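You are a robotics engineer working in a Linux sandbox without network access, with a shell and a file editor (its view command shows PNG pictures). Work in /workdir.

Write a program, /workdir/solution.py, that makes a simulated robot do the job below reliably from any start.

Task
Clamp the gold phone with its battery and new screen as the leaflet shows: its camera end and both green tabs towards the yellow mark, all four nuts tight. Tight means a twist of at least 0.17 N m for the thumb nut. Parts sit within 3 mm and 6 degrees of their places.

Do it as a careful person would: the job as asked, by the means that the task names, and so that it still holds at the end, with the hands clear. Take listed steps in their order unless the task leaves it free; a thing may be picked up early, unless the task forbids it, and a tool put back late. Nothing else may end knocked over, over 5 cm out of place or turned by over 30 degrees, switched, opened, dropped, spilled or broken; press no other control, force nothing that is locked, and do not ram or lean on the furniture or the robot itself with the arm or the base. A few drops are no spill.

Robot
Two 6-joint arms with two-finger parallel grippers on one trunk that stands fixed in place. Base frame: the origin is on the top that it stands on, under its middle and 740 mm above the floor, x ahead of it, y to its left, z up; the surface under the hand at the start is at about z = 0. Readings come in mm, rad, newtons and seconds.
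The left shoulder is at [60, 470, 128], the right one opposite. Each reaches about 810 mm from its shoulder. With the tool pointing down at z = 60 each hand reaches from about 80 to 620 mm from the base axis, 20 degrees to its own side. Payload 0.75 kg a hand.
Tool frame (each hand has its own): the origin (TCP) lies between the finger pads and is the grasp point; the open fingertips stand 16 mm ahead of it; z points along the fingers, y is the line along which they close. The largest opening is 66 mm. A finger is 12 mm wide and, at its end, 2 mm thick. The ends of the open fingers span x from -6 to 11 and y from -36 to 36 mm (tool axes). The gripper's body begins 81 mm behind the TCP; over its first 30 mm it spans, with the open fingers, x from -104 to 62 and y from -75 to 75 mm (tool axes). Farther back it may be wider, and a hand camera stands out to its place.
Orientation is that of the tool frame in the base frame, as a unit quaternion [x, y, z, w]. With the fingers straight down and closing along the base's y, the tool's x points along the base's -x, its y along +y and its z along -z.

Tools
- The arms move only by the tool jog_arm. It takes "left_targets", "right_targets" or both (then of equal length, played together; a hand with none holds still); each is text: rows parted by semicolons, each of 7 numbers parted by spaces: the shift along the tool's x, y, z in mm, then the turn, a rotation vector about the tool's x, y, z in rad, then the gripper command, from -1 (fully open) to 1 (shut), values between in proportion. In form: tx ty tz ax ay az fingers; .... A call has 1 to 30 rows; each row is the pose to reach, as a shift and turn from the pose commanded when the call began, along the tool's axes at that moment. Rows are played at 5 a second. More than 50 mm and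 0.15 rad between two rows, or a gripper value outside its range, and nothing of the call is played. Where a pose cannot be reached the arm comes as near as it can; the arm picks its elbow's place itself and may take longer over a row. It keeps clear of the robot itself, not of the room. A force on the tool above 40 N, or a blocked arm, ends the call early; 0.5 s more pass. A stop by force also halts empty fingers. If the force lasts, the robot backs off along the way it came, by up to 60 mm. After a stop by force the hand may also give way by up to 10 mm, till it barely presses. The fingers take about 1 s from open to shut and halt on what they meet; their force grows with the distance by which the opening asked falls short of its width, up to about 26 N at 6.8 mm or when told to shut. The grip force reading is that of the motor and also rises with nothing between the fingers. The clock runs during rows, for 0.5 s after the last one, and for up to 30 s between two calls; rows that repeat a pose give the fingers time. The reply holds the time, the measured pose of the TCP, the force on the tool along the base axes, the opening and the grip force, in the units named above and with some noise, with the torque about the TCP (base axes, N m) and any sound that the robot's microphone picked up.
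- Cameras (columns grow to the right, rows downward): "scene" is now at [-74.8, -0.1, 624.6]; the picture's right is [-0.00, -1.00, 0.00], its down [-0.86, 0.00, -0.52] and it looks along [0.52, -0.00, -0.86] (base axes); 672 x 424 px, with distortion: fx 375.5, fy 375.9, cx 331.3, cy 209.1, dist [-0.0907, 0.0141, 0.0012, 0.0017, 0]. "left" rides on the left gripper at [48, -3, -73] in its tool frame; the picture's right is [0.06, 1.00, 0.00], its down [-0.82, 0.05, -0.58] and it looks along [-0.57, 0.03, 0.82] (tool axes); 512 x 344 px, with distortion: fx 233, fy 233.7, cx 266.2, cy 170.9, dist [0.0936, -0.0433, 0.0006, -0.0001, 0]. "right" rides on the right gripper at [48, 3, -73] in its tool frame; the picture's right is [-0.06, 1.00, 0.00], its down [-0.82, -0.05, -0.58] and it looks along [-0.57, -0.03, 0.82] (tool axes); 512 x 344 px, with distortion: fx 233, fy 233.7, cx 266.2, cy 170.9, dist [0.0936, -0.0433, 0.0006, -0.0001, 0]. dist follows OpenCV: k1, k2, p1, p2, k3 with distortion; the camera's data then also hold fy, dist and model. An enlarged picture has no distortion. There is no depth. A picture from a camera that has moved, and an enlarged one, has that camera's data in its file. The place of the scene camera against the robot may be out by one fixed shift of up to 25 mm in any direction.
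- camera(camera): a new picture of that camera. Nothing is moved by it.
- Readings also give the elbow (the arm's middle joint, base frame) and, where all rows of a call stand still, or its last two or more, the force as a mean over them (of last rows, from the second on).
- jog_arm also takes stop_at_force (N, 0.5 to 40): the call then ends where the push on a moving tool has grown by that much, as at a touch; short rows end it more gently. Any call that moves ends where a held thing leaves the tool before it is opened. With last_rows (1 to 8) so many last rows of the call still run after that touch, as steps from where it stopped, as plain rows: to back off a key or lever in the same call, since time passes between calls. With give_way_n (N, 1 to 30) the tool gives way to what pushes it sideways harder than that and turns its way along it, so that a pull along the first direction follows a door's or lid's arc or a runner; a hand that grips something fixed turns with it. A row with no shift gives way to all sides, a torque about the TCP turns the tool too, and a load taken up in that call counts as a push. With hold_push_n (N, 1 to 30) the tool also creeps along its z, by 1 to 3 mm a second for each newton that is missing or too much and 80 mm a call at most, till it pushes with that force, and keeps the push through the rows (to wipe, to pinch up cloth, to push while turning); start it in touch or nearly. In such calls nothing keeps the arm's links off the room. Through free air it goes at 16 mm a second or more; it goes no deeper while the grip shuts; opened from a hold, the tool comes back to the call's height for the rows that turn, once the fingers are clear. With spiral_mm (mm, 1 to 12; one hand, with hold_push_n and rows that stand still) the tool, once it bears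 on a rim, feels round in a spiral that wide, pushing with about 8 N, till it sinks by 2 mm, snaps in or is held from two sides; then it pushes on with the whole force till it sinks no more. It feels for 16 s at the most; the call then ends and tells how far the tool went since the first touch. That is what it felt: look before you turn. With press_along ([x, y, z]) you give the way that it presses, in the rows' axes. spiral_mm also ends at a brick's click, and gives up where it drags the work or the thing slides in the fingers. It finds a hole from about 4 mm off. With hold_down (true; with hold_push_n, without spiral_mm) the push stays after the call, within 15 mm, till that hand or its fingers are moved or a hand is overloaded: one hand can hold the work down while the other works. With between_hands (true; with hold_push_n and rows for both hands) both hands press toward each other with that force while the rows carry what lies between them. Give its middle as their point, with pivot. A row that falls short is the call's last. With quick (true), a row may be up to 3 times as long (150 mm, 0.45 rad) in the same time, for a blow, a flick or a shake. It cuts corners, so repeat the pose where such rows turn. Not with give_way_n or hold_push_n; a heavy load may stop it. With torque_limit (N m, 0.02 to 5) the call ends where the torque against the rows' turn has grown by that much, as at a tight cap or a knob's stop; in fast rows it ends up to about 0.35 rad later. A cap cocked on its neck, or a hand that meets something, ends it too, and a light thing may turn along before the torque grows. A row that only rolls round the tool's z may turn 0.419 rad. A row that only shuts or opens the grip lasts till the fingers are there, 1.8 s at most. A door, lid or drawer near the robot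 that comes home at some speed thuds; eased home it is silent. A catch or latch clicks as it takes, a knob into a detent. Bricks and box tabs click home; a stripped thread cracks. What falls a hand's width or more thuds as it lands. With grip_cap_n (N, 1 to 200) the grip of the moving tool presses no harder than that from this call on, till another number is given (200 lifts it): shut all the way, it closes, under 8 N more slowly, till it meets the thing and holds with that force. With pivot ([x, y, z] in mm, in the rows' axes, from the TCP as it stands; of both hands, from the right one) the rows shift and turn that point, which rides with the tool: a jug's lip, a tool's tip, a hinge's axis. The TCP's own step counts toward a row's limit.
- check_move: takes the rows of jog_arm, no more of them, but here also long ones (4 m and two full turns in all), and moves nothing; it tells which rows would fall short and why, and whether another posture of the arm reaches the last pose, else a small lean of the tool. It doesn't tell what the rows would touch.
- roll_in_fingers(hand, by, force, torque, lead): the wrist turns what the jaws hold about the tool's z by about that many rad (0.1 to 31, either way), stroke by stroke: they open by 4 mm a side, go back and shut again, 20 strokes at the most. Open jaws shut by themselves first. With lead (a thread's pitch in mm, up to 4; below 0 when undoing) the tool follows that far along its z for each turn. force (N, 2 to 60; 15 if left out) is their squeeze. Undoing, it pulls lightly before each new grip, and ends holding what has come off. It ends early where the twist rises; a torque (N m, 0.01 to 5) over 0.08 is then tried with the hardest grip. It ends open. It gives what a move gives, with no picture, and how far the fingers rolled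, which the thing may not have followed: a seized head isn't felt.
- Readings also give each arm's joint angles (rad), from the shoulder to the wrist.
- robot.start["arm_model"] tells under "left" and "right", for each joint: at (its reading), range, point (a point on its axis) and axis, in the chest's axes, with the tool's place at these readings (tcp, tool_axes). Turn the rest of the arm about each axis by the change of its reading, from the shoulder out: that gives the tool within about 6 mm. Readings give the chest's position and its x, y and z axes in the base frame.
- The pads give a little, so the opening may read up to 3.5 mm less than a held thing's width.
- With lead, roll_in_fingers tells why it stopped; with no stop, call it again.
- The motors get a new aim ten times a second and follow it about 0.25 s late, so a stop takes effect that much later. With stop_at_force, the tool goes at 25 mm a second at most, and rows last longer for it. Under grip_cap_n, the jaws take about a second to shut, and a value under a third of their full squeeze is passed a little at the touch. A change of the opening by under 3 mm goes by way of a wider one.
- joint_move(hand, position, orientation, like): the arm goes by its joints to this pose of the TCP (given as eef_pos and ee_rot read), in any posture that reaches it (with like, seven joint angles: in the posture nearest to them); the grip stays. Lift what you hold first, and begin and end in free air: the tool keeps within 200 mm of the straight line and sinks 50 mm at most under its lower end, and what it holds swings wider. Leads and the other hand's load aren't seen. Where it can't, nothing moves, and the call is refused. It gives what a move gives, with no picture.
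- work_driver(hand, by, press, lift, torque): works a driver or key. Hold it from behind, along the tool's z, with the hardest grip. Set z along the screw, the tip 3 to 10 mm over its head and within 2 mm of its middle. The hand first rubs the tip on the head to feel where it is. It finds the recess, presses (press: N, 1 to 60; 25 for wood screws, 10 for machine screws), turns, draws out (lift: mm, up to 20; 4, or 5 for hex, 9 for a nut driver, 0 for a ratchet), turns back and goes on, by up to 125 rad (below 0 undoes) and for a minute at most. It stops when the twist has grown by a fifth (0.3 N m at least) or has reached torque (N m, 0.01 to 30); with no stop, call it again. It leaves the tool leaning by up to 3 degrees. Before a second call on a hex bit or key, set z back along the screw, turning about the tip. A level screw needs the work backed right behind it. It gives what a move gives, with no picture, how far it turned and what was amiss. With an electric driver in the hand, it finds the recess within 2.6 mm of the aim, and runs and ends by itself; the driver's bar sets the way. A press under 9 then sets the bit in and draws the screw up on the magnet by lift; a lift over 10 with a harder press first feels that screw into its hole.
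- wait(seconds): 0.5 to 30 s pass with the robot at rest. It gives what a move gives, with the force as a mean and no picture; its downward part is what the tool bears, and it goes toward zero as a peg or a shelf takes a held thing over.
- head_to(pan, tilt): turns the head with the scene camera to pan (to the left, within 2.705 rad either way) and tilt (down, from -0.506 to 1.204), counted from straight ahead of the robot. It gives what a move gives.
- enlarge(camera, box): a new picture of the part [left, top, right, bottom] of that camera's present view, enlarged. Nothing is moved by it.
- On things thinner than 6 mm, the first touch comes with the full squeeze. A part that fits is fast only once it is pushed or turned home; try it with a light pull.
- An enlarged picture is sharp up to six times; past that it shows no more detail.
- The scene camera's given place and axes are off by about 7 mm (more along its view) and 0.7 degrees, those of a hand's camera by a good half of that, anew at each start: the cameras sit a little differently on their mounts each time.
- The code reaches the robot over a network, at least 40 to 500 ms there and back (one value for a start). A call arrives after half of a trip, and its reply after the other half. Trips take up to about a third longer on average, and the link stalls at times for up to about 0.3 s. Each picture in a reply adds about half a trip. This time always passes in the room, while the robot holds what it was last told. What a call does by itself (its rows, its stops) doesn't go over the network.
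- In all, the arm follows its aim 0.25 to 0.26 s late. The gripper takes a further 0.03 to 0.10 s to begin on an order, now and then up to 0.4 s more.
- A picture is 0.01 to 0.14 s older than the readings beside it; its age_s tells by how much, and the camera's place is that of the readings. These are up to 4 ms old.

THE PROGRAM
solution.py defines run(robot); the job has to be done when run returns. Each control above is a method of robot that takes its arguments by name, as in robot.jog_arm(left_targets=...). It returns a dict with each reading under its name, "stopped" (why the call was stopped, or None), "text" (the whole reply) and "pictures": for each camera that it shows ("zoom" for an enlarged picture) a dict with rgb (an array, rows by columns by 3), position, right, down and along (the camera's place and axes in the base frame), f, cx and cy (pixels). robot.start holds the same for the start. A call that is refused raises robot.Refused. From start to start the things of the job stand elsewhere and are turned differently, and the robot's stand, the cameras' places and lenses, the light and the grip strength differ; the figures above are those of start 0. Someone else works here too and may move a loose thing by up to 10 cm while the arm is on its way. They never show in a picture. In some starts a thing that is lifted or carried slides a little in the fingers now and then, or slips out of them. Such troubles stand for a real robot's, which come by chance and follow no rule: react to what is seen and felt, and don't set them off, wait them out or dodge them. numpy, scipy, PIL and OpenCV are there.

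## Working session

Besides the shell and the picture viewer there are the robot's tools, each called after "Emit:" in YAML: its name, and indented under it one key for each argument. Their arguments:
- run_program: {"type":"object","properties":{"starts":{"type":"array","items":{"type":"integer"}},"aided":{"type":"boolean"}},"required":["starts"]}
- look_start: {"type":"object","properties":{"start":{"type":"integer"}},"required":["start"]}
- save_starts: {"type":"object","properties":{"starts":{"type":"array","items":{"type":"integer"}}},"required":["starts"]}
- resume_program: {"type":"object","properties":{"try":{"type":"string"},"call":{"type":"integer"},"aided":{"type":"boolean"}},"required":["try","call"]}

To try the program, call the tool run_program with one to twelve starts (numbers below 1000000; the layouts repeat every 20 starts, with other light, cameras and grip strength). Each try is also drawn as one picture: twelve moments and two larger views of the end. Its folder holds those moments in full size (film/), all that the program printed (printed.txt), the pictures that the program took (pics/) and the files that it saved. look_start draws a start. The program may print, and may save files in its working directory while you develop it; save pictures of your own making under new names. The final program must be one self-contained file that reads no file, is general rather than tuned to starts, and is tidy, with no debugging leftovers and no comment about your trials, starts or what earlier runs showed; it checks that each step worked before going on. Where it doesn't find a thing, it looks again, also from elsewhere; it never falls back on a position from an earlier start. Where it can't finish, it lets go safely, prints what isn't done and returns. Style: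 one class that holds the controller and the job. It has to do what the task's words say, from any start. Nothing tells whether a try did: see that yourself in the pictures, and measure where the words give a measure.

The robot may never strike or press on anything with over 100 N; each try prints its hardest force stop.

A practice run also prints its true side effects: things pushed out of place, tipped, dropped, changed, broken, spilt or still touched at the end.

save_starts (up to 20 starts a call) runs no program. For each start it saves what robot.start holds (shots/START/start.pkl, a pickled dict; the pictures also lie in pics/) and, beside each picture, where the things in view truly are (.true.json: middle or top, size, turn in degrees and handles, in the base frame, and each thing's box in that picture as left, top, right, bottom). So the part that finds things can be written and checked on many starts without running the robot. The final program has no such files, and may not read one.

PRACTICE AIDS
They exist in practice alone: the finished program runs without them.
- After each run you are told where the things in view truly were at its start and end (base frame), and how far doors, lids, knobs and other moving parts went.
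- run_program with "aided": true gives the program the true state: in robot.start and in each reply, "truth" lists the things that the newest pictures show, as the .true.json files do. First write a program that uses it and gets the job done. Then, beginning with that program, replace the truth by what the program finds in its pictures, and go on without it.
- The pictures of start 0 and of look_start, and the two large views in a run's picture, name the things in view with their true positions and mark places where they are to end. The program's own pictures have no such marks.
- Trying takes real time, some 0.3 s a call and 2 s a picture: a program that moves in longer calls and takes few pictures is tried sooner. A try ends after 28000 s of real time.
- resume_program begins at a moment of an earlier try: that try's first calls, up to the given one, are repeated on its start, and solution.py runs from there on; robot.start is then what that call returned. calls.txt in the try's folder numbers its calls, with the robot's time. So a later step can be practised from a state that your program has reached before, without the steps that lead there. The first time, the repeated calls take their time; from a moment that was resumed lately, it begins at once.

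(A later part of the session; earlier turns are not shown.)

Emit:
run_program:
  starts: [84,85,86,87,88,89,90,91,92,93,94,95]
  aided: true

```text
start 84: the program ran to its end; ended at 1969 s after 839 calls; force stops 0; side effects: none; picture: runs/029_start84/film.png
truly, at the start (base frame, mm): corner stop middle [187.0, -341.0, 14.0], turned -163.0 degrees; corner stop middle [371.0, -284.0, 22.0], turned 65.0 degrees; corner stop middle [500.0, -300.0, 22.0], turned -65.0 degrees; corner stop middle [567.0, -255.0, 14.0], turned -18.0 degrees; silicone mat middle [277.0, 411.0, 19.0], turned -90.0 degrees; blue battery middle [372.0, 256.0, 18.0], turned -90.0 degrees; gold phone body middle [277.0, 256.0, 20.0], turned -90.0 degrees; new screen middle [467.0, 256.0, 18.0], turned -90.0 degrees; foam pad middle [372.0, 411.0, 20.0], turned -90.0 degrees; pressure plate middle [534.0, 456.0, 19.0], turned 83.0 degrees; cross bar middle [199.0, -203.0, 9.0], turned 109.0 degrees; cross bar middle [492.0, -194.0, 13.0], turned -90.0 degrees; buffer ring middle [164.0, 94.0, 5.0], turned 6.0 degrees; buffer ring middle [403.0, -371.0, 5.0], turned 36.0 degrees; buffer ring middle [415.0, -176.0, 13.0], turned 31.0 degrees; buffer ring middle [247.0, -56.0, 13.0], turned -62.0 degrees
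truly, at the end (base frame, mm): corner stop middle [344.0, 112.0, 34.0], turned 90.0 degrees; corner stop middle [344.0, -10.0, 34.0], turned -180.0 degrees; corner stop middle [400.0, -10.0, 34.0], turned -90.0 degrees; corner stop middle [400.0, 112.0, 34.0], turned -1.0 degrees; silicone mat middle [372.0, 51.0, 22.0], turned -90.0 degrees; gold phone body middle [372.0, 51.0, 29.0], turned -90.0 degrees; foam pad middle [372.0, 51.0, 40.0], turned -90.0 degrees; pressure plate middle [372.0, 52.0, 58.0], turned 90.0 degrees; cross bar middle [372.0, 20.0, 58.0], turned 0.0 degrees; cross bar middle [372.0, 81.0, 58.0], turned 0.0 degrees; buffer ring middle [320.0, 82.0, 68.0], turned 37.0 degrees; buffer ring middle [425.0, 81.0, 68.0], turned 106.0 degrees; buffer ring middle [424.0, 20.0, 68.0], turned -47.0 degrees; thumb nut middle [424.0, 21.0, 79.0], turned 139.0 degrees; thumb nut middle [320.0, 21.0, 79.0], turned 102.0 degrees; thumb nut middle [424.0, 81.0, 79.0], turned -73.0 degrees
Trying again: stopped in row 10 (right hand): the held thing left the tool; the commanded pose is now the measured one.
Trying again: stopped in row 1 (left hand): the held thing left the tool; the commanded pose is now the measured one.
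The phone is clamped and all four nuts are tight.

start 85: the program ran to its end; ended at 1609 s after 783 calls; force stops 0; side effects: none; picture: runs/029_start85/film.png
truly, at the start (base frame, mm): corner stop middle [181.0, 117.0, 14.0], turned 108.0 degrees; corner stop middle [187.0, 54.0, 14.0], turned 62.0 degrees; corner stop middle [112.0, -13.0, 14.0], turned 15.0 degrees; corner stop middle [274.0, -328.0, 22.0], turned -170.0 degrees; silicone mat middle [277.0, 411.0, 19.0], turned -90.0 degrees; blue battery middle [372.0, 256.0, 18.0], turned -90.0 degrees; gold phone body middle [277.0, 256.0, 20.0], turned -90.0 degrees; new screen middle [467.0, 256.0, 18.0], turned -90.0 degrees; foam pad middle [372.0, 411.0, 20.0], turned -90.0 degrees; pressure plate middle [493.0, 475.0, 26.0], turned 91.0 degrees; cross bar middle [434.0, -375.0, 10.0], turned -108.0 degrees; cross bar middle [467.0, -239.0, 13.0], turned 143.0 degrees; buffer ring middle [446.0, -163.0, 13.0], turned 174.0 degrees; buffer ring middle [258.0, 6.0, 13.0], turned 94.0 degrees; buffer ring middle [432.0, -93.0, 13.0], turned -106.0 degrees; buffer ring middle [193.0, -151.0, 5.0], turned -151.0 degrees
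truly, at the end (base frame, mm): corner stop middle [344.0, 112.0, 34.0], turned 90.0 degrees; corner stop middle [400.0, 112.0, 34.0], turned 0.0 degrees; corner stop middle [400.0, -10.0, 34.0], turned -90.0 degrees; corner stop middle [343.0, -10.0, 34.0], turned 180.0 degrees; silicone mat middle [371.0, 51.0, 22.0], turned -90.0 degrees; gold phone body middle [371.0, 51.0, 29.0], turned -90.0 degrees; new screen middle [371.0, 51.0, 34.0], turned -90.0 degrees; foam pad middle [372.0, 51.0, 40.0], turned -90.0 degrees; pressure plate middle [373.0, 50.0, 58.0], turned 90.0 degrees; cross bar middle [371.0, 22.0, 58.0], turned 0.0 degrees; cross bar middle [371.0, 81.0, 58.0], turned 0.0 degrees; buffer ring middle [320.0, 81.0, 68.0], turned -174.0 degrees; buffer ring middle [319.0, 21.0, 68.0], turned 34.0 degrees; buffer ring middle [423.0, 21.0, 68.0], turned -112.0 degrees; buffer ring middle [423.0, 81.0, 68.0], turned -115.0 degrees; thumb nut middle [424.0, 81.0, 79.0], turned 71.0 degrees
Trying again: the buffer ring is not where it was.
The phone is clamped and all four nuts are tight.

start 86: the program ran to its end; ended at 1608 s after 773 calls; force stops 0; side effects: none; picture: runs/029_start86/film.png
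truly, at the start (base frame, mm): corner stop middle [167.0, -29.0, 14.0], turned 94.0 degrees; corner stop middle [183.0, -219.0, 14.0], turned 86.0 degrees; corner stop middle [542.0, -182.0, 14.0], turned -118.0 degrees; corner stop middle [430.0, -288.0, 22.0], turned 70.0 degrees; silicone mat middle [277.0, 411.0, 19.0], turned -90.0 degrees; blue battery middle [372.0, 256.0, 18.0], turned -90.0 degrees; gold phone body middle [277.0, 256.0, 20.0], turned -90.0 degrees; new screen middle [467.0, 256.0, 18.0], turned -90.0 degrees; foam pad middle [372.0, 411.0, 20.0], turned -90.0 degrees; pressure plate middle [546.0, 449.0, 18.0], turned -87.0 degrees; cross bar middle [407.0, -157.0, 13.0], turned 23.0 degrees; cross bar middle [492.0, -194.0, 13.0], turned -90.0 degrees; buffer ring middle [273.0, -330.0, 13.0], turned 79.0 degrees; buffer ring middle [237.0, 90.0, 13.0], turned 73.0 degrees; buffer ring middle [485.0, -63.0, 13.0], turned -169.0 degrees; buffer ring middle [314.0, -79.0, 13.0], turned -153.0 degrees
truly, at the end (base frame, mm): corner stop middle [400.0, -10.0, 34.0], turned -90.0 degrees; corner stop middle [400.0, 113.0, 34.0], turned 0.0 degrees; corner stop middle [344.0, 113.0, 34.0], turned 90.0 degrees; corner stop middle [344.0, -10.0, 34.0], turned -180.0 degrees; silicone mat middle [371.0, 52.0, 22.0], turned -90.0 degrees; gold phone body middle [373.0, 51.0, 29.0], turned -90.0 degrees; foam pad middle [372.0, 51.0, 40.0], turned -90.0 degrees; pressure plate middle [372.0, 52.0, 58.0], turned -90.0 degrees; cross bar middle [371.0, 82.0, 58.0], turned -180.0 degrees; cross bar middle [372.0, 21.0, 58.0], turned -180.0 degrees; buffer ring middle [424.0, 82.0, 68.0], turned 48.0 degrees; buffer ring middle [320.0, 81.0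, 68.0], turned -156.0 degrees; buffer ring middle [424.0, 22.0, 68.0], turned -139.0 degrees; thumb nut middle [320.0, 22.0, 79.0], turned 171.0 degrees; thumb nut middle [424.0, 21.0, 79.0], turned -87.0 degrees; thumb nut middle [320.0, 82.0, 79.0], turned -111.0 degrees
The phone is clamped and all four nuts are tight.

start 87: the program ran to its end; ended at 1906 s after 839 calls; force stops 0; side effects: none; picture: runs/029_start87/film.png
truly, at the start (base frame, mm): corner stop middle [318.0, -78.0, 22.0], turned -177.0 degrees; corner stop middle [272.0, 92.0, 22.0], turned -94.0 degrees; silicone mat middle [277.0, 411.0, 19.0], turned -90.0 degrees; blue battery middle [372.0, 256.0, 18.0], turned -90.0 degrees; gold phone body middle [277.0, 256.0, 20.0], turned -90.0 degrees; new screen middle [467.0, 256.0, 18.0], turned -90.0 degrees; foam pad middle [372.0, 411.0, 20.0], turned -90.0 degrees; pressure plate middle [520.0, 389.0, 22.0], turned 102.0 degrees; cross bar middle [245.0, -108.0, 13.0], turned -116.0 degrees; cross bar middle [486.0, -123.0, 13.0], turned 86.0 degrees; buffer ring middle [212.0, 170.0, 5.0], turned -117.0 degrees; buffer ring middle [320.0, -392.0, 5.0], turned 37.0 degrees; buffer ring middle [469.0, 71.0, 13.0], turned 176.0 degrees; buffer ring middle [563.0, -198.0, 5.0], turned -164.0 degrees; thumb nut middle [244.0, 11.0, 15.0], turned -3.0 degrees; thumb nut middle [443.0, -102.0, 15.0], turned -118.0 degrees
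truly, at the end (base frame, mm): corner stop middle [401.0, -10.0, 34.0], turned -90.0 degrees; corner stop middle [344.0, -10.0, 34.0], turned 180.0 degrees; corner stop middle [401.0, 112.0, 34.0], turned 0.0 degrees; corner stop middle [344.0, 112.0, 34.0], turned 90.0 degrees; silicone mat middle [373.0, 51.0, 22.0], turned -90.0 degrees; gold phone body middle [372.0, 51.0, 29.0], turned -90.0 degrees; foam pad middle [372.0, 52.0, 40.0], turned -90.0 degrees; pressure plate middle [373.0, 51.0, 58.0], turned 90.0 degrees; cross bar middle [373.0, 22.0, 58.0], turned 180.0 degrees; cross bar middle [372.0, 81.0, 58.0], turned 180.0 degrees; buffer ring middle [320.0, 22.0, 68.0], turned -166.0 degrees; buffer ring middle [424.0, 81.0, 68.0], turned -50.0 degrees; buffer ring middle [321.0, 82.0, 68.0], turned -119.0 degrees; thumb nut middle [320.0, 21.0, 79.0], turned -14.0 degrees; thumb nut middle [424.0, 21.0, 79.0], turned -152.0 degrees; thumb nut middle [320.0, 81.0, 79.0], turned -145.0 degrees
Trying again: the corner stop is not where it was.
Trying again: no corner stop lies where it can be gripped.
Trying again: no corner stop lies where it can be gripped.
Trying again: no corner stop lies where it can be gripped.
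Trying again: no corner stop lies where it can be gripped.
Trying again: stopped in row 10 (right hand): the held thing left the tool; the commanded pose is now the measured one.
The phone is clamped and all four nuts are tight.

start 88: the program ran to its end; ended at 2132 s after 813 calls; force stops 0; side effects: none; picture: runs/029_start88/film.png
truly, at the start (base frame, mm): corner stop middle [211.0, -3.0, 14.0], turned -98.0 degrees; corner stop middle [140.0, -61.0, 14.0], turned -49.0 degrees; corner stop middle [198.0, -282.0, 14.0], turned -79.0 degrees; corner stop middle [497.0, -85.0, 22.0], turned 71.0 degrees; silicone mat middle [277.0, 361.0, 19.0], turned -90.0 degrees; blue battery middle [372.0, 206.0, 18.0], turned -90.0 degrees; gold phone body middle [277.0, 206.0, 20.0], turned -90.0 degrees; new screen middle [467.0, 206.0, 18.0], turned -90.0 degrees; foam pad middle [372.0, 361.0, 20.0], turned -90.0 degrees; pressure plate middle [514.0, 373.0, 25.0], turned 29.0 degrees; cross bar middle [246.0, -448.0, 5.0], turned 146.0 degrees; cross bar middle [516.0, -294.0, 13.0], turned -102.0 degrees; buffer ring middle [319.0, -269.0, 13.0], turned 146.0 degrees; buffer ring middle [194.0, 90.0, 5.0], turned -115.0 degrees; buffer ring middle [221.0, -116.0, 9.0], turned -153.0 degrees; buffer ring middle [375.0, -197.0, 13.0], turned 106.0 degrees
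truly, at the end (base frame, mm): corner stop middle [400.0, 61.0, 34.0], turned -1.0 degrees; corner stop middle [400.0, -61.0, 34.0], turned -90.0 degrees; corner stop middle [344.0, -61.0, 34.0], turned 180.0 degrees; corner stop middle [344.0, 62.0, 34.0], turned 90.0 degrees; silicone mat middle [372.0, 1.0, 22.0], turned -90.0 degrees; gold phone body middle [372.0, 0.0, 29.0], turned -90.0 degrees; new screen middle [372.0, 1.0, 34.0], turned -90.0 degrees; foam pad middle [372.0, 1.0, 40.0], turned -90.0 degrees; pressure plate middle [372.0, 0.0, 58.0], turned -90.0 degrees; cross bar middle [371.0, -29.0, 58.0], turned 0.0 degrees; cross bar middle [373.0, 31.0, 58.0], turned 180.0 degrees; buffer ring middle [320.0, -29.0, 68.0], turned 174.0 degrees; buffer ring middle [424.0, 30.0, 68.0], turned -69.0 degrees; buffer ring middle [320.0, 30.0, 68.0], turned 102.0 degrees; thumb nut middle [320.0, 30.0, 79.0], turned -121.0 degrees; thumb nut middle [424.0, -30.0, 79.0], turned -117.0 degrees
Trying again: stopped in row 5 (left hand): the held thing left the tool; the commanded pose is now the measured one.
Trying again: the gold phone does not sit as it should.
Trying again: the buffer ring can't be made out in its seat.
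Trying again: stopped in row 15 (right hand): the held thing left the tool; the commanded pose is now the measured one.
CAP

start 89: the program ran to its end; ended at 1670 s after 787 calls; force stops 0; side effects: none; picture: runs/029_start89/film.png
truly, at the start (base frame, mm): corner stop middle [488.0, 2.0, 22.0], turned -137.0 degrees; corner stop middle [536.0, -382.0, 14.0], turned 65.0 degrees; corner stop middle [233.0, -23.0, 22.0], turned 69.0 degrees; corner stop middle [150.0, -9.0, 14.0], turned 172.0 degrees; silicone mat middle [277.0, 411.0, 19.0], turned -90.0 degrees; blue battery middle [372.0, 256.0, 18.0], turned -90.0 degrees; gold phone body middle [277.0, 256.0, 20.0], turned -90.0 degrees; new screen middle [467.0, 256.0, 18.0], turned -90.0 degrees; foam pad middle [372.0, 411.0, 20.0], turned -90.0 degrees; pressure plate middle [494.0, 400.0, 28.0], turned 16.0 degrees; cross bar middle [266.0, -372.0, 10.0], turned -91.0 degrees; cross bar middle [622.0, -254.0, 5.0], turned 131.0 degrees; buffer ring middle [480.0, -47.0, 13.0], turned 88.0 degrees; buffer ring middle [255.0, 122.0, 13.0], turned 60.0 degrees; buffer ring middle [219.0, -303.0, 9.0], turned 82.0 degrees; buffer ring middle [120.0, -144.0, 5.0], turned 71.0 degrees
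truly, at the end (base frame, mm): corner stop middle [344.0, 113.0, 34.0], turned 90.0 degrees; corner stop middle [400.0, 112.0, 34.0], turned 0.0 degrees; corner stop middle [400.0, -10.0, 34.0], turned -90.0 degrees; corner stop middle [343.0, -10.0, 34.0], turned -180.0 degrees; silicone mat middle [371.0, 52.0, 22.0], turned -90.0 degrees; gold phone body middle [372.0, 51.0, 29.0], turned -90.0 degrees; foam pad middle [371.0, 51.0, 40.0], turned -90.0 degrees; pressure plate middle [371.0, 52.0, 58.0], turned -90.0 degrees; cross bar middle [372.0, 21.0, 58.0], turned -1.0 degrees; cross bar middle [371.0, 82.0, 58.0], turned 0.0 degrees; buffer ring middle [319.0, 81.0, 68.0], turned 103.0 degrees; buffer ring middle [423.0, 22.0, 68.0], turned 115.0 degrees; thumb nut middle [320.0, 81.0, 79.0], turned 8.0 degrees; thumb nut middle [424.0, 21.0, 79.0], turned 134.0 degrees; thumb nut middle [424.0, 81.0, 79.0], turned 135.0 degrees; thumb nut middle [320.0, 21.0, 79.0], turned 12.0 degrees
Trying again: the battery does not sit as it should.
The phone is clamped and all four nuts are tight.

start 90: the program ran to its end; ended at 1716 s after 771 calls; force stops 0; side effects: none; picture: runs/029_start90/film.png
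truly, at the start (base frame, mm): corner stop middle [240.0, -49.0, 22.0], turned -140.0 degrees; corner stop middle [428.0, -326.0, 22.0], turned 33.0 degrees; corner stop middle [119.0, -317.0, 14.0], turned -119.0 degrees; corner stop middle [477.0, -392.0, 14.0], turned -52.0 degrees; silicone mat middle [277.0, 411.0, 19.0], turned -90.0 degrees; blue battery middle [372.0, 256.0, 18.0], turned -90.0 degrees; gold phone body middle [277.0, 256.0, 20.0], turned -90.0 degrees; new screen middle [467.0, 256.0, 18.0], turned -90.0 degrees; foam pad middle [372.0, 411.0, 20.0], turned -90.0 degrees; pressure plate middle [552.0, 392.0, 19.0], turned 23.0 degrees; cross bar middle [442.0, -194.0, 13.0], turned -90.0 degrees; cross bar middle [540.0, -235.0, 11.0], turned -174.0 degrees; buffer ring middle [325.0, -221.0, 13.0], turned 142.0 degrees; buffer ring middle [186.0, -167.0, 5.0], turned 144.0 degrees; buffer ring middle [219.0, -363.0, 5.0], turned -55.0 degrees; buffer ring middle [337.0, -123.0, 13.0], turned 137.0 degrees
truly, at the end (base frame, mm): corner stop middle [344.0, -10.0, 34.0], turned 179.0 degrees; corner stop middle [400.0, -10.0, 34.0], turned -90.0 degrees; corner stop middle [344.0, 113.0, 34.0], turned 90.0 degrees; corner stop middle [400.0, 113.0, 34.0], turned 0.0 degrees; gold phone body middle [372.0, 52.0, 29.0], turned -90.0 degrees; new screen middle [372.0, 51.0, 34.0], turned -90.0 degrees; foam pad middle [372.0, 51.0, 40.0], turned -90.0 degrees; pressure plate middle [372.0, 51.0, 58.0], turned -90.0 degrees; cross bar middle [372.0, 82.0, 58.0], turned 0.0 degrees; cross bar middle [372.0, 22.0, 58.0], turned 180.0 degrees; buffer ring middle [319.0, 81.0, 68.0], turned -176.0 degrees; buffer ring middle [424.0, 81.0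, 68.0], turned -155.0 degrees; buffer ring middle [424.0, 21.0, 68.0], turned 138.0 degrees; thumb nut middle [320.0, 21.0, 79.0], turned 92.0 degrees; thumb nut middle [424.0, 21.0, 79.0], turned -174.0 degrees; thumb nut middle [320.0, 81.0, 79.0], turned -71.0 degrees
The phone is clamped and all four nuts are tight.

start 91: the program ran to its end; ended at 1729 s after 816 calls; force stops 0; side effects: none; picture: runs/029_start91/film.png
truly, at the start (base frame, mm): corner stop middle [190.0, 172.0, 14.0], turned -65.0 degrees; corner stop middle [365.0, -317.0, 22.0], turned 27.0 degrees; corner stop middle [489.0, -121.0, 22.0], turned -53.0 degrees; corner stop middle [65.0, -251.0, 14.0], turned -3.0 degrees; silicone mat middle [277.0, 411.0, 19.0], turned -90.0 degrees; blue battery middle [372.0, 256.0, 18.0], turned -90.0 degrees; gold phone body middle [277.0, 256.0, 20.0], turned -90.0 degrees; new screen middle [467.0, 256.0, 18.0], turned -90.0 degrees; foam pad middle [372.0, 411.0, 20.0], turned -90.0 degrees; pressure plate middle [550.0, 403.0, 19.0], turned 27.0 degrees; cross bar middle [442.0, -194.0, 13.0], turned -90.0 degrees; cross bar middle [501.0, -251.0, 13.0], turned -100.0 degrees; buffer ring middle [312.0, -377.0, 5.0], turned 130.0 degrees; buffer ring middle [312.0, -208.0, 13.0], turned 39.0 degrees; buffer ring middle [606.0, -196.0, 5.0], turned 32.0 degrees; buffer ring middle [94.0, -13.0, 5.0], turned -68.0 degrees
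truly, at the end (base frame, mm): corner stop middle [400.0, 113.0, 34.0], turned 0.0 degrees; corner stop middle [343.0, -9.0, 34.0], turned 180.0 degrees; corner stop middle [344.0, 114.0, 34.0], turned 90.0 degrees; corner stop middle [400.0, -9.0, 34.0], turned -90.0 degrees; silicone mat middle [371.0, 53.0, 22.0], turned -90.0 degrees; gold phone body middle [371.0, 53.0, 29.0], turned -90.0 degrees; new screen middle [371.0, 52.0, 34.0], turned -90.0 degrees; foam pad middle [373.0, 52.0, 40.0], turned -90.0 degrees; pressure plate middle [372.0, 52.0, 58.0], turned -90.0 degrees; cross bar middle [372.0, 22.0, 58.0], turned 0.0 degrees; cross bar middle [372.0, 82.0, 58.0], turned -180.0 degrees; buffer ring middle [424.0, 82.0, 68.0], turned 97.0 degrees; buffer ring middle [320.0, 83.0, 68.0], turned 70.0 degrees; buffer ring middle [424.0, 22.0, 68.0], turned -13.0 degrees; thumb nut middle [424.0, 82.0, 79.0], turned 3.0 degrees; thumb nut middle [424.0, 22.0, 79.0], turned -161.0 degrees
The phone is clamped and all four nuts are tight.

start 92: the program ran to its end; ended at 1935 s after 891 calls; force stops 0; side effects: none; picture: runs/029_start92/film.png
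truly, at the start (base frame, mm): corner stop middle [344.0, -272.0, 22.0], turned 1.0 degrees; corner stop middle [217.0, -367.0, 13.0], turned -101.0 degrees; corner stop middle [312.0, -215.0, 22.0], turned 25.0 degrees; corner stop middle [233.0, -252.0, 22.0], turned 148.0 degrees; silicone mat middle [277.0, 411.0, 19.0], turned -90.0 degrees; blue battery middle [372.0, 256.0, 18.0], turned -90.0 degrees; gold phone body middle [277.0, 256.0, 20.0], turned -90.0 degrees; new screen middle [467.0, 256.0, 18.0], turned -90.0 degrees; foam pad middle [372.0, 411.0, 20.0], turned -90.0 degrees; pressure plate middle [518.0, 484.0, 23.0], turned 74.0 degrees; cross bar middle [442.0, -194.0, 13.0], turned -90.0 degrees; cross bar middle [482.0, -302.0, 13.0], turned -158.0 degrees; buffer ring middle [462.0, -81.0, 13.0], turned -95.0 degrees; buffer ring middle [576.0, -238.0, 5.0], turned 156.0 degrees; buffer ring middle [240.0, -389.0, 5.0], turned -52.0 degrees; buffer ring middle [301.0, -327.0, 13.0], turned 94.0 degrees
truly, at the end (base frame, mm): corner stop middle [401.0, 112.0, 34.0], turned 0.0 degrees; corner stop middle [344.0, 112.0, 34.0], turned 90.0 degrees; corner stop middle [400.0, -11.0, 34.0], turned -90.0 degrees; corner stop middle [344.0, -10.0, 34.0], turned 179.0 degrees; silicone mat middle [372.0, 51.0, 22.0], turned -90.0 degrees; gold phone body middle [372.0, 50.0, 29.0], turned -90.0 degrees; new screen middle [373.0, 50.0, 34.0], turned -90.0 degrees; foam pad middle [373.0, 50.0, 40.0], turned -90.0 degrees; pressure plate middle [373.0, 50.0, 58.0], turned 90.0 degrees; cross bar middle [372.0, 81.0, 58.0], turned 0.0 degrees; cross bar middle [373.0, 21.0, 58.0], turned 0.0 degrees; buffer ring middle [425.0, 20.0, 68.0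], turned -97.0 degrees; buffer ring middle [321.0, 82.0, 68.0], turned 158.0 degrees; buffer ring middle [424.0, 81.0, 68.0], turned 64.0 degrees; buffer ring middle [321.0, 21.0, 68.0], turned 6.0 degrees; thumb nut middle [424.0, 21.0, 79.0], turned -80.0 degrees
Trying again: the buffer ring has turned too far in the fingers.
Trying again: the hand does not get to the buffer ring.
Trying again: the hand does not get to the buffer ring.
The phone is clamped and all four nuts are tight.

start 93: the program ran to its end; ended at 1957 s after 887 calls; force stops 1, the hardest at 41 N; side effects: none; picture: runs/029_start93/film.png
truly, at the start (base frame, mm): corner stop middle [473.0, -77.0, 22.0], turned 176.0 degrees; corner stop middle [369.0, -224.0, 22.0], turned -169.0 degrees; corner stop middle [295.0, -99.0, 22.0], turned 76.0 degrees; corner stop middle [77.0, -253.0, 14.0], turned 51.0 degrees; silicone mat middle [277.0, 411.0, 19.0], turned -90.0 degrees; blue battery middle [372.0, 256.0, 18.0], turned -90.0 degrees; gold phone body middle [277.0, 256.0, 20.0], turned -90.0 degrees; new screen middle [467.0, 256.0, 18.0], turned -90.0 degrees; foam pad middle [372.0, 411.0, 20.0], turned -90.0 degrees; pressure plate middle [502.0, 464.0, 26.0], turned -164.0 degrees; cross bar middle [262.0, -356.0, 11.0], turned -112.0 degrees; cross bar middle [492.0, -194.0, 13.0], turned -90.0 degrees; buffer ring middle [190.0, 91.0, 5.0], turned -93.0 degrees; buffer ring middle [562.0, -229.0, 5.0], turned -69.0 degrees; buffer ring middle [147.0, -163.0, 5.0], turned -133.0 degrees; buffer ring middle [472.0, -323.0, 13.0], turned -108.0 degrees
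truly, at the end (base frame, mm): corner stop middle [400.0, 112.0, 34.0], turned 0.0 degrees; corner stop middle [344.0, -11.0, 34.0], turned -180.0 degrees; corner stop middle [400.0, -11.0, 34.0], turned -90.0 degrees; corner stop middle [344.0, 112.0, 34.0], turned 90.0 degrees; silicone mat middle [372.0, 50.0, 22.0], turned -90.0 degrees; gold phone body middle [373.0, 50.0, 29.0], turned -90.0 degrees; new screen middle [372.0, 50.0, 34.0], turned -90.0 degrees; foam pad middle [372.0, 50.0, 40.0], turned -91.0 degrees; pressure plate middle [372.0, 50.0, 58.0], turned 90.0 degrees; cross bar middle [372.0, 81.0, 58.0], turned 0.0 degrees; cross bar middle [373.0, 21.0, 58.0], turned 180.0 degrees; buffer ring middle [320.0, 20.0, 68.0], turned -81.0 degrees; buffer ring middle [320.0, 81.0, 68.0], turned -113.0 degrees; buffer ring middle [424.0, 80.0, 68.0], turned -84.0 degrees; buffer ring middle [424.0, 20.0, 68.0], turned -75.0 degrees; thumb nut middle [320.0, 81.0, 79.0], turned 63.0 degrees
Trying again: stopped in row 9 (right hand): the force on the tool passed its limit at 41 N (the readings are from after the stop); the commanded pose is now the measured one.
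Trying again: the cross bar has turned too far in the fingers.
The phone is clamped and all four nuts are tight.

start 94: the program ran to its end; ended at 1853 s after 798 calls; force stops 0; side effects: none; picture: runs/029_start94/film.png
truly, at the start (base frame, mm): corner stop middle [128.0, -93.0, 14.0], turned -22.0 degrees; corner stop middle [501.0, -248.0, 22.0], turned 75.0 degrees; corner stop middle [430.0, -441.0, 14.0], turned -113.0 degrees; corner stop middle [444.0, -156.0, 22.0], turned -91.0 degrees; silicone mat middle [277.0, 361.0, 19.0], turned -90.0 degrees; blue battery middle [372.0, 206.0, 18.0], turned -90.0 degrees; gold phone body middle [277.0, 206.0, 20.0], turned -90.0 degrees; new screen middle [467.0, 206.0, 18.0], turned -90.0 degrees; foam pad middle [372.0, 361.0, 20.0], turned -90.0 degrees; pressure plate middle [489.0, 420.0, 27.0], turned 41.0 degrees; cross bar middle [442.0, -320.0, 13.0], turned -90.0 degrees; cross bar middle [319.0, -387.0, 13.0], turned -173.0 degrees; buffer ring middle [567.0, -286.0, 5.0], turned 145.0 degrees; buffer ring middle [219.0, -274.0, 9.0], turned -28.0 degrees; buffer ring middle [606.0, -259.0, 5.0], turned -176.0 degrees; buffer ring middle [378.0, -462.0, 5.0], turned 109.0 degrees
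truly, at the end (base frame, mm): corner stop middle [401.0, 62.0, 34.0], turned -1.0 degrees; corner stop middle [344.0, -60.0, 34.0], turned 180.0 degrees; corner stop middle [344.0, 62.0, 34.0], turned 90.0 degrees; corner stop middle [400.0, -60.0, 34.0], turned -90.0 degrees; silicone mat middle [372.0, 1.0, 22.0], turned -90.0 degrees; gold phone body middle [373.0, 1.0, 29.0], turned -90.0 degrees; foam pad middle [372.0, 1.0, 40.0], turned -90.0 degrees; pressure plate middle [372.0, 1.0, 58.0], turned -90.0 degrees; cross bar middle [373.0, 31.0, 58.0], turned 179.0 degrees; cross bar middle [373.0, -29.0, 58.0], turned 0.0 degrees; buffer ring middle [423.0, -30.0, 68.0], turned 68.0 degrees; buffer ring middle [425.0, 31.0, 68.0], turned -116.0 degrees; buffer ring middle [321.0, 31.0, 68.0], turned -131.0 degrees; thumb nut middle [320.0, 31.0, 79.0], turned 168.0 degrees; thumb nut middle [424.0, -29.0, 79.0], turned -65.0 degrees; thumb nut middle [320.0, -29.0, 79.0], turned 74.0 degrees
The phone is clamped and all four nuts are tight.

start 95: the program ran to its end; ended at 1803 s after 812 calls; force stops 0; side effects: none; picture: runs/029_start95/film.png
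truly, at the start (base frame, mm): corner stop middle [346.0, -122.0, 22.0], turned 134.0 degrees; corner stop middle [188.0, -4.0, 14.0], turned 103.0 degrees; corner stop middle [557.0, -280.0, 14.0], turned 112.0 degrees; corner stop middle [496.0, -426.0, 14.0], turned 60.0 degrees; silicone mat middle [277.0, 411.0, 19.0], turned -90.0 degrees; blue battery middle [372.0, 256.0, 18.0], turned -90.0 degrees; gold phone body middle [277.0, 256.0, 20.0], turned -90.0 degrees; new screen middle [467.0, 256.0, 18.0], turned -90.0 degrees; foam pad middle [372.0, 411.0, 20.0], turned -90.0 degrees; pressure plate middle [544.0, 374.0, 22.0], turned 13.0 degrees; cross bar middle [465.0, -233.0, 13.0], turned -47.0 degrees; cross bar middle [440.0, -332.0, 13.0], turned 6.0 degrees; buffer ring middle [255.0, -20.0, 13.0], turned 148.0 degrees; buffer ring middle [433.0, -145.0, 13.0], turned -139.0 degrees; buffer ring middle [477.0, -68.0, 13.0], turned -117.0 degrees; buffer ring middle [341.0, -332.0, 13.0], turned -32.0 degrees
truly, at the end (base frame, mm): corner stop middle [344.0, -10.0, 34.0], turned 179.0 degrees; corner stop middle [400.0, -10.0, 34.0], turned -89.0 degrees; corner stop middle [400.0, 112.0, 34.0], turned 1.0 degrees; corner stop middle [344.0, 113.0, 34.0], turned 90.0 degrees; silicone mat middle [372.0, 52.0, 22.0], turned -90.0 degrees; gold phone body middle [373.0, 52.0, 29.0], turned -90.0 degrees; new screen middle [372.0, 51.0, 34.0], turned -90.0 degrees; foam pad middle [373.0, 51.0, 40.0], turned -90.0 degrees; pressure plate middle [372.0, 51.0, 58.0], turned -91.0 degrees; cross bar middle [372.0, 81.0, 58.0], turned 180.0 degrees; cross bar middle [372.0, 21.0, 58.0], turned 179.0 degrees; buffer ring middle [320.0, 22.0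, 68.0], turned -171.0 degrees; buffer ring middle [424.0, 82.0, 68.0], turned -81.0 degrees; buffer ring middle [321.0, 82.0, 68.0], turned -36.0 degrees; thumb nut middle [320.0, 82.0, 79.0], turned 127.0 degrees; thumb nut middle [424.0, 81.0, 79.0], turned 9.0 degrees
Trying again: the corner stop is not where it was.
The phone is clamped and all four nuts are tight.
```

```bash
cd /workdir && for s in 84 85 87 88 89 92 93 95; do ./sum.sh 29 $s | sed -E 's/ \|[0-9]+ [0-9]+[lr]:~{0,2}v//g' | cut -c1-900; done
```

```text
84  s0.11 S20 |109 2r c3 stage: |147 3r c4 L15 stage: |287 9l t9 L9:v |305 10r L13:~v |330 11r c4 L30: |333 11r c5 stage: <345 set_down stopped in row 10 (right hand): the held thi> s0.14 S20 |352 11r c4 stage: |367 11l L15:~v |413 13l L15:~v |434 14r c3 L30:w~v |458 15r c1 L15:w~~~v |484 16l: <494 seat stopped in row 1 (left hand): the held thing lef> s0.24 S20 |501 16r L15:vooooooO |562 17l L15: |564 17r c2 L30:vooooooO |629 18l c10 t90 L33 stage: |643 18l L15:vooooooO |716 19r c23 L40 stage: |736 19l c4 t90 L45:vooooooO......-0.44 ........-0.38 .-0.4 .-0.38  END 839 1969s
85  s0.11 S20 |83 1r L15:~v |105 2l:w~v |171 5l:w~v |194 6l:XXv |225 7l:X~v |280 9l t11 L11:v |300 10r c1 L13:~~v |326 11r c3 stage: |387 13r c1 L15: s0.10 <392 advance the buffer ring is not where it was> s0.29 S20 |398 13r c1 L15:~v |420 14l c2 L15:~v |444 15r c1 L15:w~voooooooO |534 17r c2 L30:wvoooooooO |603 18r c1 L15:vooooooO |675 19r c3 L30:wvooooooO.-0.51 ......-0.45 .-0.53 .-0.55  END 783 1609s
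87  s0.15 S20 |62 0r: s0.01 <65 advance the corner stop is not where it was> s0.15 S20 s0.00 N142- <142 advance no corner stop lies where it can be gripped> s0.18 S20 N156+ <156 advance no corner stop lies where it can be gripped> s0.18 S20 s0.00 N165- <165 advance no corner stop lies where it can be gripped> s0.17 S20 N180+ <180 advance no corner stop lies where it can be gripped> s0.18 S20 |187 3r c9 L46 stage: |268 6l:Xv |315 8l:w~v |338 9l t12 L12:v |358 10r L13:w~v |384 11r c4 stage: |399 11l L15:~v |445 13r c1 L15:~~v |492 15r c3 L30:w~v |517 16l:wvooooooO |581 17r c2 L30: <592 seat stopped in row 10 (right hand): the held thing l> s0.20 S20 |599 17r c2 L30:vooooooO |661 18r c1 L15:wvoooooooO |741 19r c1 L15:wvooooooO.-0.42 .-0.48 ....-0.38 .-0.37  END 839 1906s
88  s0.14 S20 |128 3r c4 L15 stage: |189 5l: <197 pick stopped in row 5 (left hand): the held thing lef> s0.35 S20 |204 5l c1:Xw~v <236 seat the gold phone does not sit as it should> S20 |241 6l L14:Xv |265 7l:w~v |311 9l t9:wv |355 11r c1 L15:~v |400 13r L15:~v |419 14l c1 t42 L29:wXwXw~v s0.45 <461 seat the buffer ring can't be made out in its seat> S20 |466 15r L15:~v s0.53 |485 16r: <494 seat stopped in row 15 (right hand): the held thing l> s0.31 S20 |501 16r:ooooooO |561 17r c2 L15:wvooooooO |630 18r L15:wvoooooooO |695 19r c23 L44 stage: |710 19l c4 t90 L45:voooooooO...........-0.36 .-0.39  END 813 2132s
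89  s0.12 S20 |84 1r:w~v |107 2r c3 stage: |122 2l:w~v |148 3r c5 L16 stage: <255 seat the battery does not sit as it should> S20 |301 9l t12 L12:v |319 10r c1 L15:~v |342 11r c7 L15 stage: |362 11l:w~v |408 13l L15:w~v |432 14r c1 t32 L11:~v |459 15r c1 L15:~v |482 16r L15:vooooooO |548 17r c2 L30:vooooooO |612 18r c1 L15:vooooooO |676 19r c1 L15:vooooooO.......-0.5 .-0.53 .-0.37 .........-0.47  END 787 1670s
92  s0.13 S20 |83 1r L14:~v |105 2r c3 stage: |120 2l:w~v |145 3r c26 t90 stage: |149 3r c9 t91 L31 stage: |164 3l: |170 3r c24 L44 stage: |187 3r c9 t90 L30 stage: |204 3l: |228 4l:w~v |332 9l t12 L12:wv |353 10r c1 L15:~v |383 11r c3 stage: |424 12r L15:~v |446 13r c1 L15:~v |464 14r c3 L30:~XwX <495 insert the buffer ring has turned too far in the fing> S20 |506 14r c3 L30: <515 pick the hand does not get to the buffer ring> S20 |519 14r c3 L30: <528 pick the hand does not get to the buffer ring> S20 |532 14r c3 L31:~v |550 15r c2 L15:~vooooooO |635 17l L15:wvoooooooO |701 18r c1 L15:vooooooO |780 19r c1 L15:wvoooooooO..-0.39 ....-0.4 ..........-0.49 .-0.51  END 891 1935s
93  s0.13 S20 |108 2r c3 stage: |147 3r c3 stage: |186 4l:X~v |236 6l:XXv |310 9l t11 L11:wv |329 10r c1 L13: s0.48 |334 10r c1 L15: |336 10r c2 L13:w~v |359 11r c6 L30: <366 settle stopped in row 9 (right hand): the force on th> S20 |371 11r c6 L28: |374 11r c5 L31: |377 11r c5 L30: s0.54wX <404 insert the cross bar has turned too far in the finger> S20 |416 11r c7 L29: |418 11r c7 L28: |421 11r c7 L28:X~v |481 13r c1 L15:Xw~~~v |517 14l c2 L30:~v |542 15r c1 L15:~vooooooO |631 17l L15:wXvooooooO |710 18r c1 L15:vooooooO |782 19r c1 L15:vooooooO.-0.42 .......-0.37 .-0.42 ......-0.42  END 887 1957s
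95  s0.16 S20 |62 0r:wX~v |119 2r c3 stage: |132 2l: s0.01 <138 advance the corner stop is not where it was> s0.05 S20 |144 2r c3 stage: |187 3l L15:~v |207 4l:w~v |250 6l: |316 9l t7:wv |336 10r c1 L15:~v |362 11r c3 stage: |428 13r c1 L15:~v |451 14r c3 L30:~v |475 15r c1 L15: |477 15r c2 L15:~v |499 16r L15:wvooooooO |563 17l c2 L30: |566 17r c2 L30:vooooooO |626 18r c2 L15:vooooooO |703 19r c2 L15:wvoooooooO.-0.48 .-0.44 .....-0.38 .-0.38  END 812 1803s
```

```bash
cd /workdir && ./sum.sh 29 87 50 66 | cut -c1-130; echo ...; ./sum.sh 29 87 136 200 | grep -v "settle\|fingers" | cut -c1-130
```

```text
50 ident scene corner stop [265. 92. 22.] up 1.0 merit 0.77
51 ident scene corner stop [368. -387. 14.] up 1.0 merit 0.89
52 ident scene corner stop [579. -280. 14.] up 1.0 merit 0.91
53 ident scene thumb nut [283. -247. 15.] up 1.0 merit 0.88
54 ident scene thumb nut [366. -91. 15.] up 1.0 merit 0.89
55 ident scene thumb nut [437. -101. 15.] up 1.0 merit 0.92
56 ident scene thumb nut [237. 11. 15.] up 1.0 merit 0.89
57 ident scene pressure plate [-63. 523. 16.] up 1.0 merit 0.24
58 ident scene pressure plate [511. 391. 22.] up 0.98 merit 0.8
59 ident scene buffer ring [205. 170. 5.] up 1.0 merit 0.93
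60 ident scene buffer ring [462. 73. 13.] up 1.0 merit 0.96
61 ident scene buffer ring [317. -391. 5.] up 1.0 merit 0.97
62 ident scene buffer ring [558. -196. 5.] up 1.0 merit 0.97
62 SURVEY 20
62 PLAN 0 corner stop right cost 0.02 at [580. -280. 0.] tilt 1 lean 1 0 seat
64 sight corner stop score 0.01 n 1 [-0.8 0.5 0. -0.2 -0. 0.3]
65 ident right corner stop [575. -266. 13.] up 0.0 merit 0.01
65 SETBACK in advance the corner stop is not where it was
87 
...
137 sight corner stop score 0.78 n 128 [0.4 0. 1.3 1.3 0.4 -0.2]
142 sight corner stop score 0.0 n 0 [0. 0. 0. 0. 0. 0.]
142 NUDGE corner stop False [288.93 -282.83 0.22] [-0.02 0. 1.]
142 SETBACK in advance no corner stop lies where it can be gripped
148 sight corner stop score 0.18 n 22 [-1.2 4.2 -2.9 0.4 -0. 0.4]
149 ident scene corner stop [656. -229. 14.] up 1.0 merit 0.93
149 SURVEY 20
151 sight corner stop score 0.92 n 85 [-0.7 0.1 -0.3 0.8 0.8 0.4]
156 NUDGE corner stop True [288.24 -282.71 -0.05] [-0. -0.01 1.]
156 SETBACK in advance no corner stop lies where it can be gripped
161 sight corner stop score 0.18 n 21 [-1.2 4.3 -2.8 0.5 -0. 0.5]
162 ident scene corner stop [632. -227. 14.] up 1.0 merit 0.92
162 SURVEY 20
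165 sight corner stop score 0.0 n 0 [0. 0. 0. 0. 0. 0.]
165 NUDGE corner stop False [264.4 -280.98 0.21] [-0.02 0. 1.]
165 SETBACK in advance no corner stop lies where it can be gripped
171 sight corner stop score 0.17 n 21 [-1.2 4.3 -2.9 0.4 0.1 0.4]
172 ident scene corner stop [632. -227. 14.] up 1.0 merit 0.92
172 SURVEY 20
175 sight corner stop score 0.99 n 63 [-1.3 -1. 0.2 -0.2 1.4 0.3]
180 NUDGE corner stop True [263.14 -281.97 0.39] [0.01 0.01 1.]
180 SETBACK in advance no corner stop lies where it can be gripped
186 sight corner stop score 0.18 n 21 [-1.2 4.3 -2.8 0.5 -0. 0.4]
187 ident scene corner stop [642. -195. 14.] up 1.0 merit 0.89
187 SURVEY 20
187 PLAN 3 corner stop right cost 8.97 at [642. -195. 0.] tilt 1 lean 46 45 [130. 20. 0.]
189 sight corner stop score 0.84 n 91 [-1.4 -0.2 -0.4 0.2 0.8 1.]
194 sight corner stop score 0.76 n 85 [-1.2 0.1 1.8 0.2 -0.6 -0.]
197 sight corner stop score 0.9 n 101 [2.9 0.1 0.9 -0.3 2.6 0.7]
87 
```

```bash
cd /workdir && ./sum.sh 29 93 357 425 | cut -c1-150
```

```text
357 fingers 26 gap 26.3 force 0.0
359 sight cross bar score 0.76 n 60 [0. 1.4 -0.9 -0.6 -0.3 0.]
359 PLAN 11 cross bar right cost 5.8 at [267. -369. -4.] tilt 1 lean 30 30 seat
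361 sight cross bar score 0.55 n 42 [-2.3 -4.8 -3.1 -1.9 0.6 -0.1]
362 ident right cross bar [257. -392. -1.] up 0.96 merit 0.4
362 STOPPED 365 stopped in row 9 (right hand): the force on the tool passed its limit at 41 N (the readings are from after the stop)
366 SETBACK in settle stopped in row 9 (right hand): the force on the tool passed its limit at 41 N (the readings are from after the stop)
371 ident scene thumb nut [106. -49. 7.] up 1.0 merit 0.91
371 SURVEY 20
371 PLAN 11 cross bar right cost 6.4 at [265. -374. -8.] tilt 2 lean 28 30 seat
373 sight cross bar score 0.55 n 39 [-3.6 -8.8 5.3 0.8 -0.3 -0.5]
374 ident right cross bar [240. -420. 28.] up 0.91 merit 0.41
374 PLAN 11 cross bar right cost 4.68 at [261. -383. -2.] tilt 1 lean 31 30 seat
376 sight cross bar score 0.57 n 57 [-5.5 -11.1 -3.4 0.1 -0.4 0.5]
377 ident right cross bar [256. -394. -1.] up 1.0 merit 0.48
377 PLAN 11 cross bar right cost 4.66 at [256. -394. -6.] tilt 1 lean 30 30 seat
379 sight cross bar score 0.56 n 62 [-1.9 -4.5 0.8 1.4 -0.8 0.1]
380 ident right cross bar [252. -402. 1.] up 1.0 merit 0.46
387 settle False 6 miss [-0.34 -0.51 2.9] trim [1.75 1.87 -6.]
388 fingers 0 gap 19.8 force 18.3
390 sight cross bar score 0.54 n 47 [-0.7 0.4 -1. -0.4 -0.9 1.]
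393 sight cross bar score 0.57 n 46 [7.7 0.2 0.9 -0.1 3.9 -0.1]
394 clamp [-0.3 -0.1 -0.1 0. -0. 0.1]
398 settle False 4 miss [0.32 0.38 -2.79] trim [-0.76 1. 3.49]
401 wiggle [-1.85 2.06 3.01]
402 sight cross bar score 0.61 n 39 [7.4 -0.5 4.6 0.3 9.6 -0.6]
402 off [5.96 2.89 25.2] 35.89 F [3.8, 9.7, 1.4]
402 sink False
404 clamp [-0.1 0.1 -0.1 0. -0. 0.1]
404 SETBACK in insert the cross bar has turned too far in the fingers
405 fingers 0 gap 19.8 force 18.2
407 sight cross bar score 0.57 n 41 [0. 0. -0.9 0.1 -6. -0.2]
410 fingers 30 gap 29.6 force 0.1
416 ident scene thumb nut [106. -49. 7.] up 1.0 merit 0.91
416 SURVEY 20
416 PLAN 11 cross bar right cost 7.18 at [253. -398. -5.] tilt 1 lean 29 30 seat
418 sight cross bar score 0.77 n 100 [-8.7 -19.6 2. 0.5 -0.3 0.]
418 PLAN 11 cross bar right cost 6.72 at [244. -418. -3.] tilt 2 lean 28 30 seat
421 sight cross bar score 0.88 n 77 [0. 1. -2.4 0.5 -0.1 0.1]
421 PLAN 11 cross bar right cost 6.69 at [244. -417. -5.] tilt 2 lean 28 30 seat
423 sight cross bar score 0.87 n 76 [-0.3 -0.1 -0.2 -0.5 -0. -0.]
93 
```

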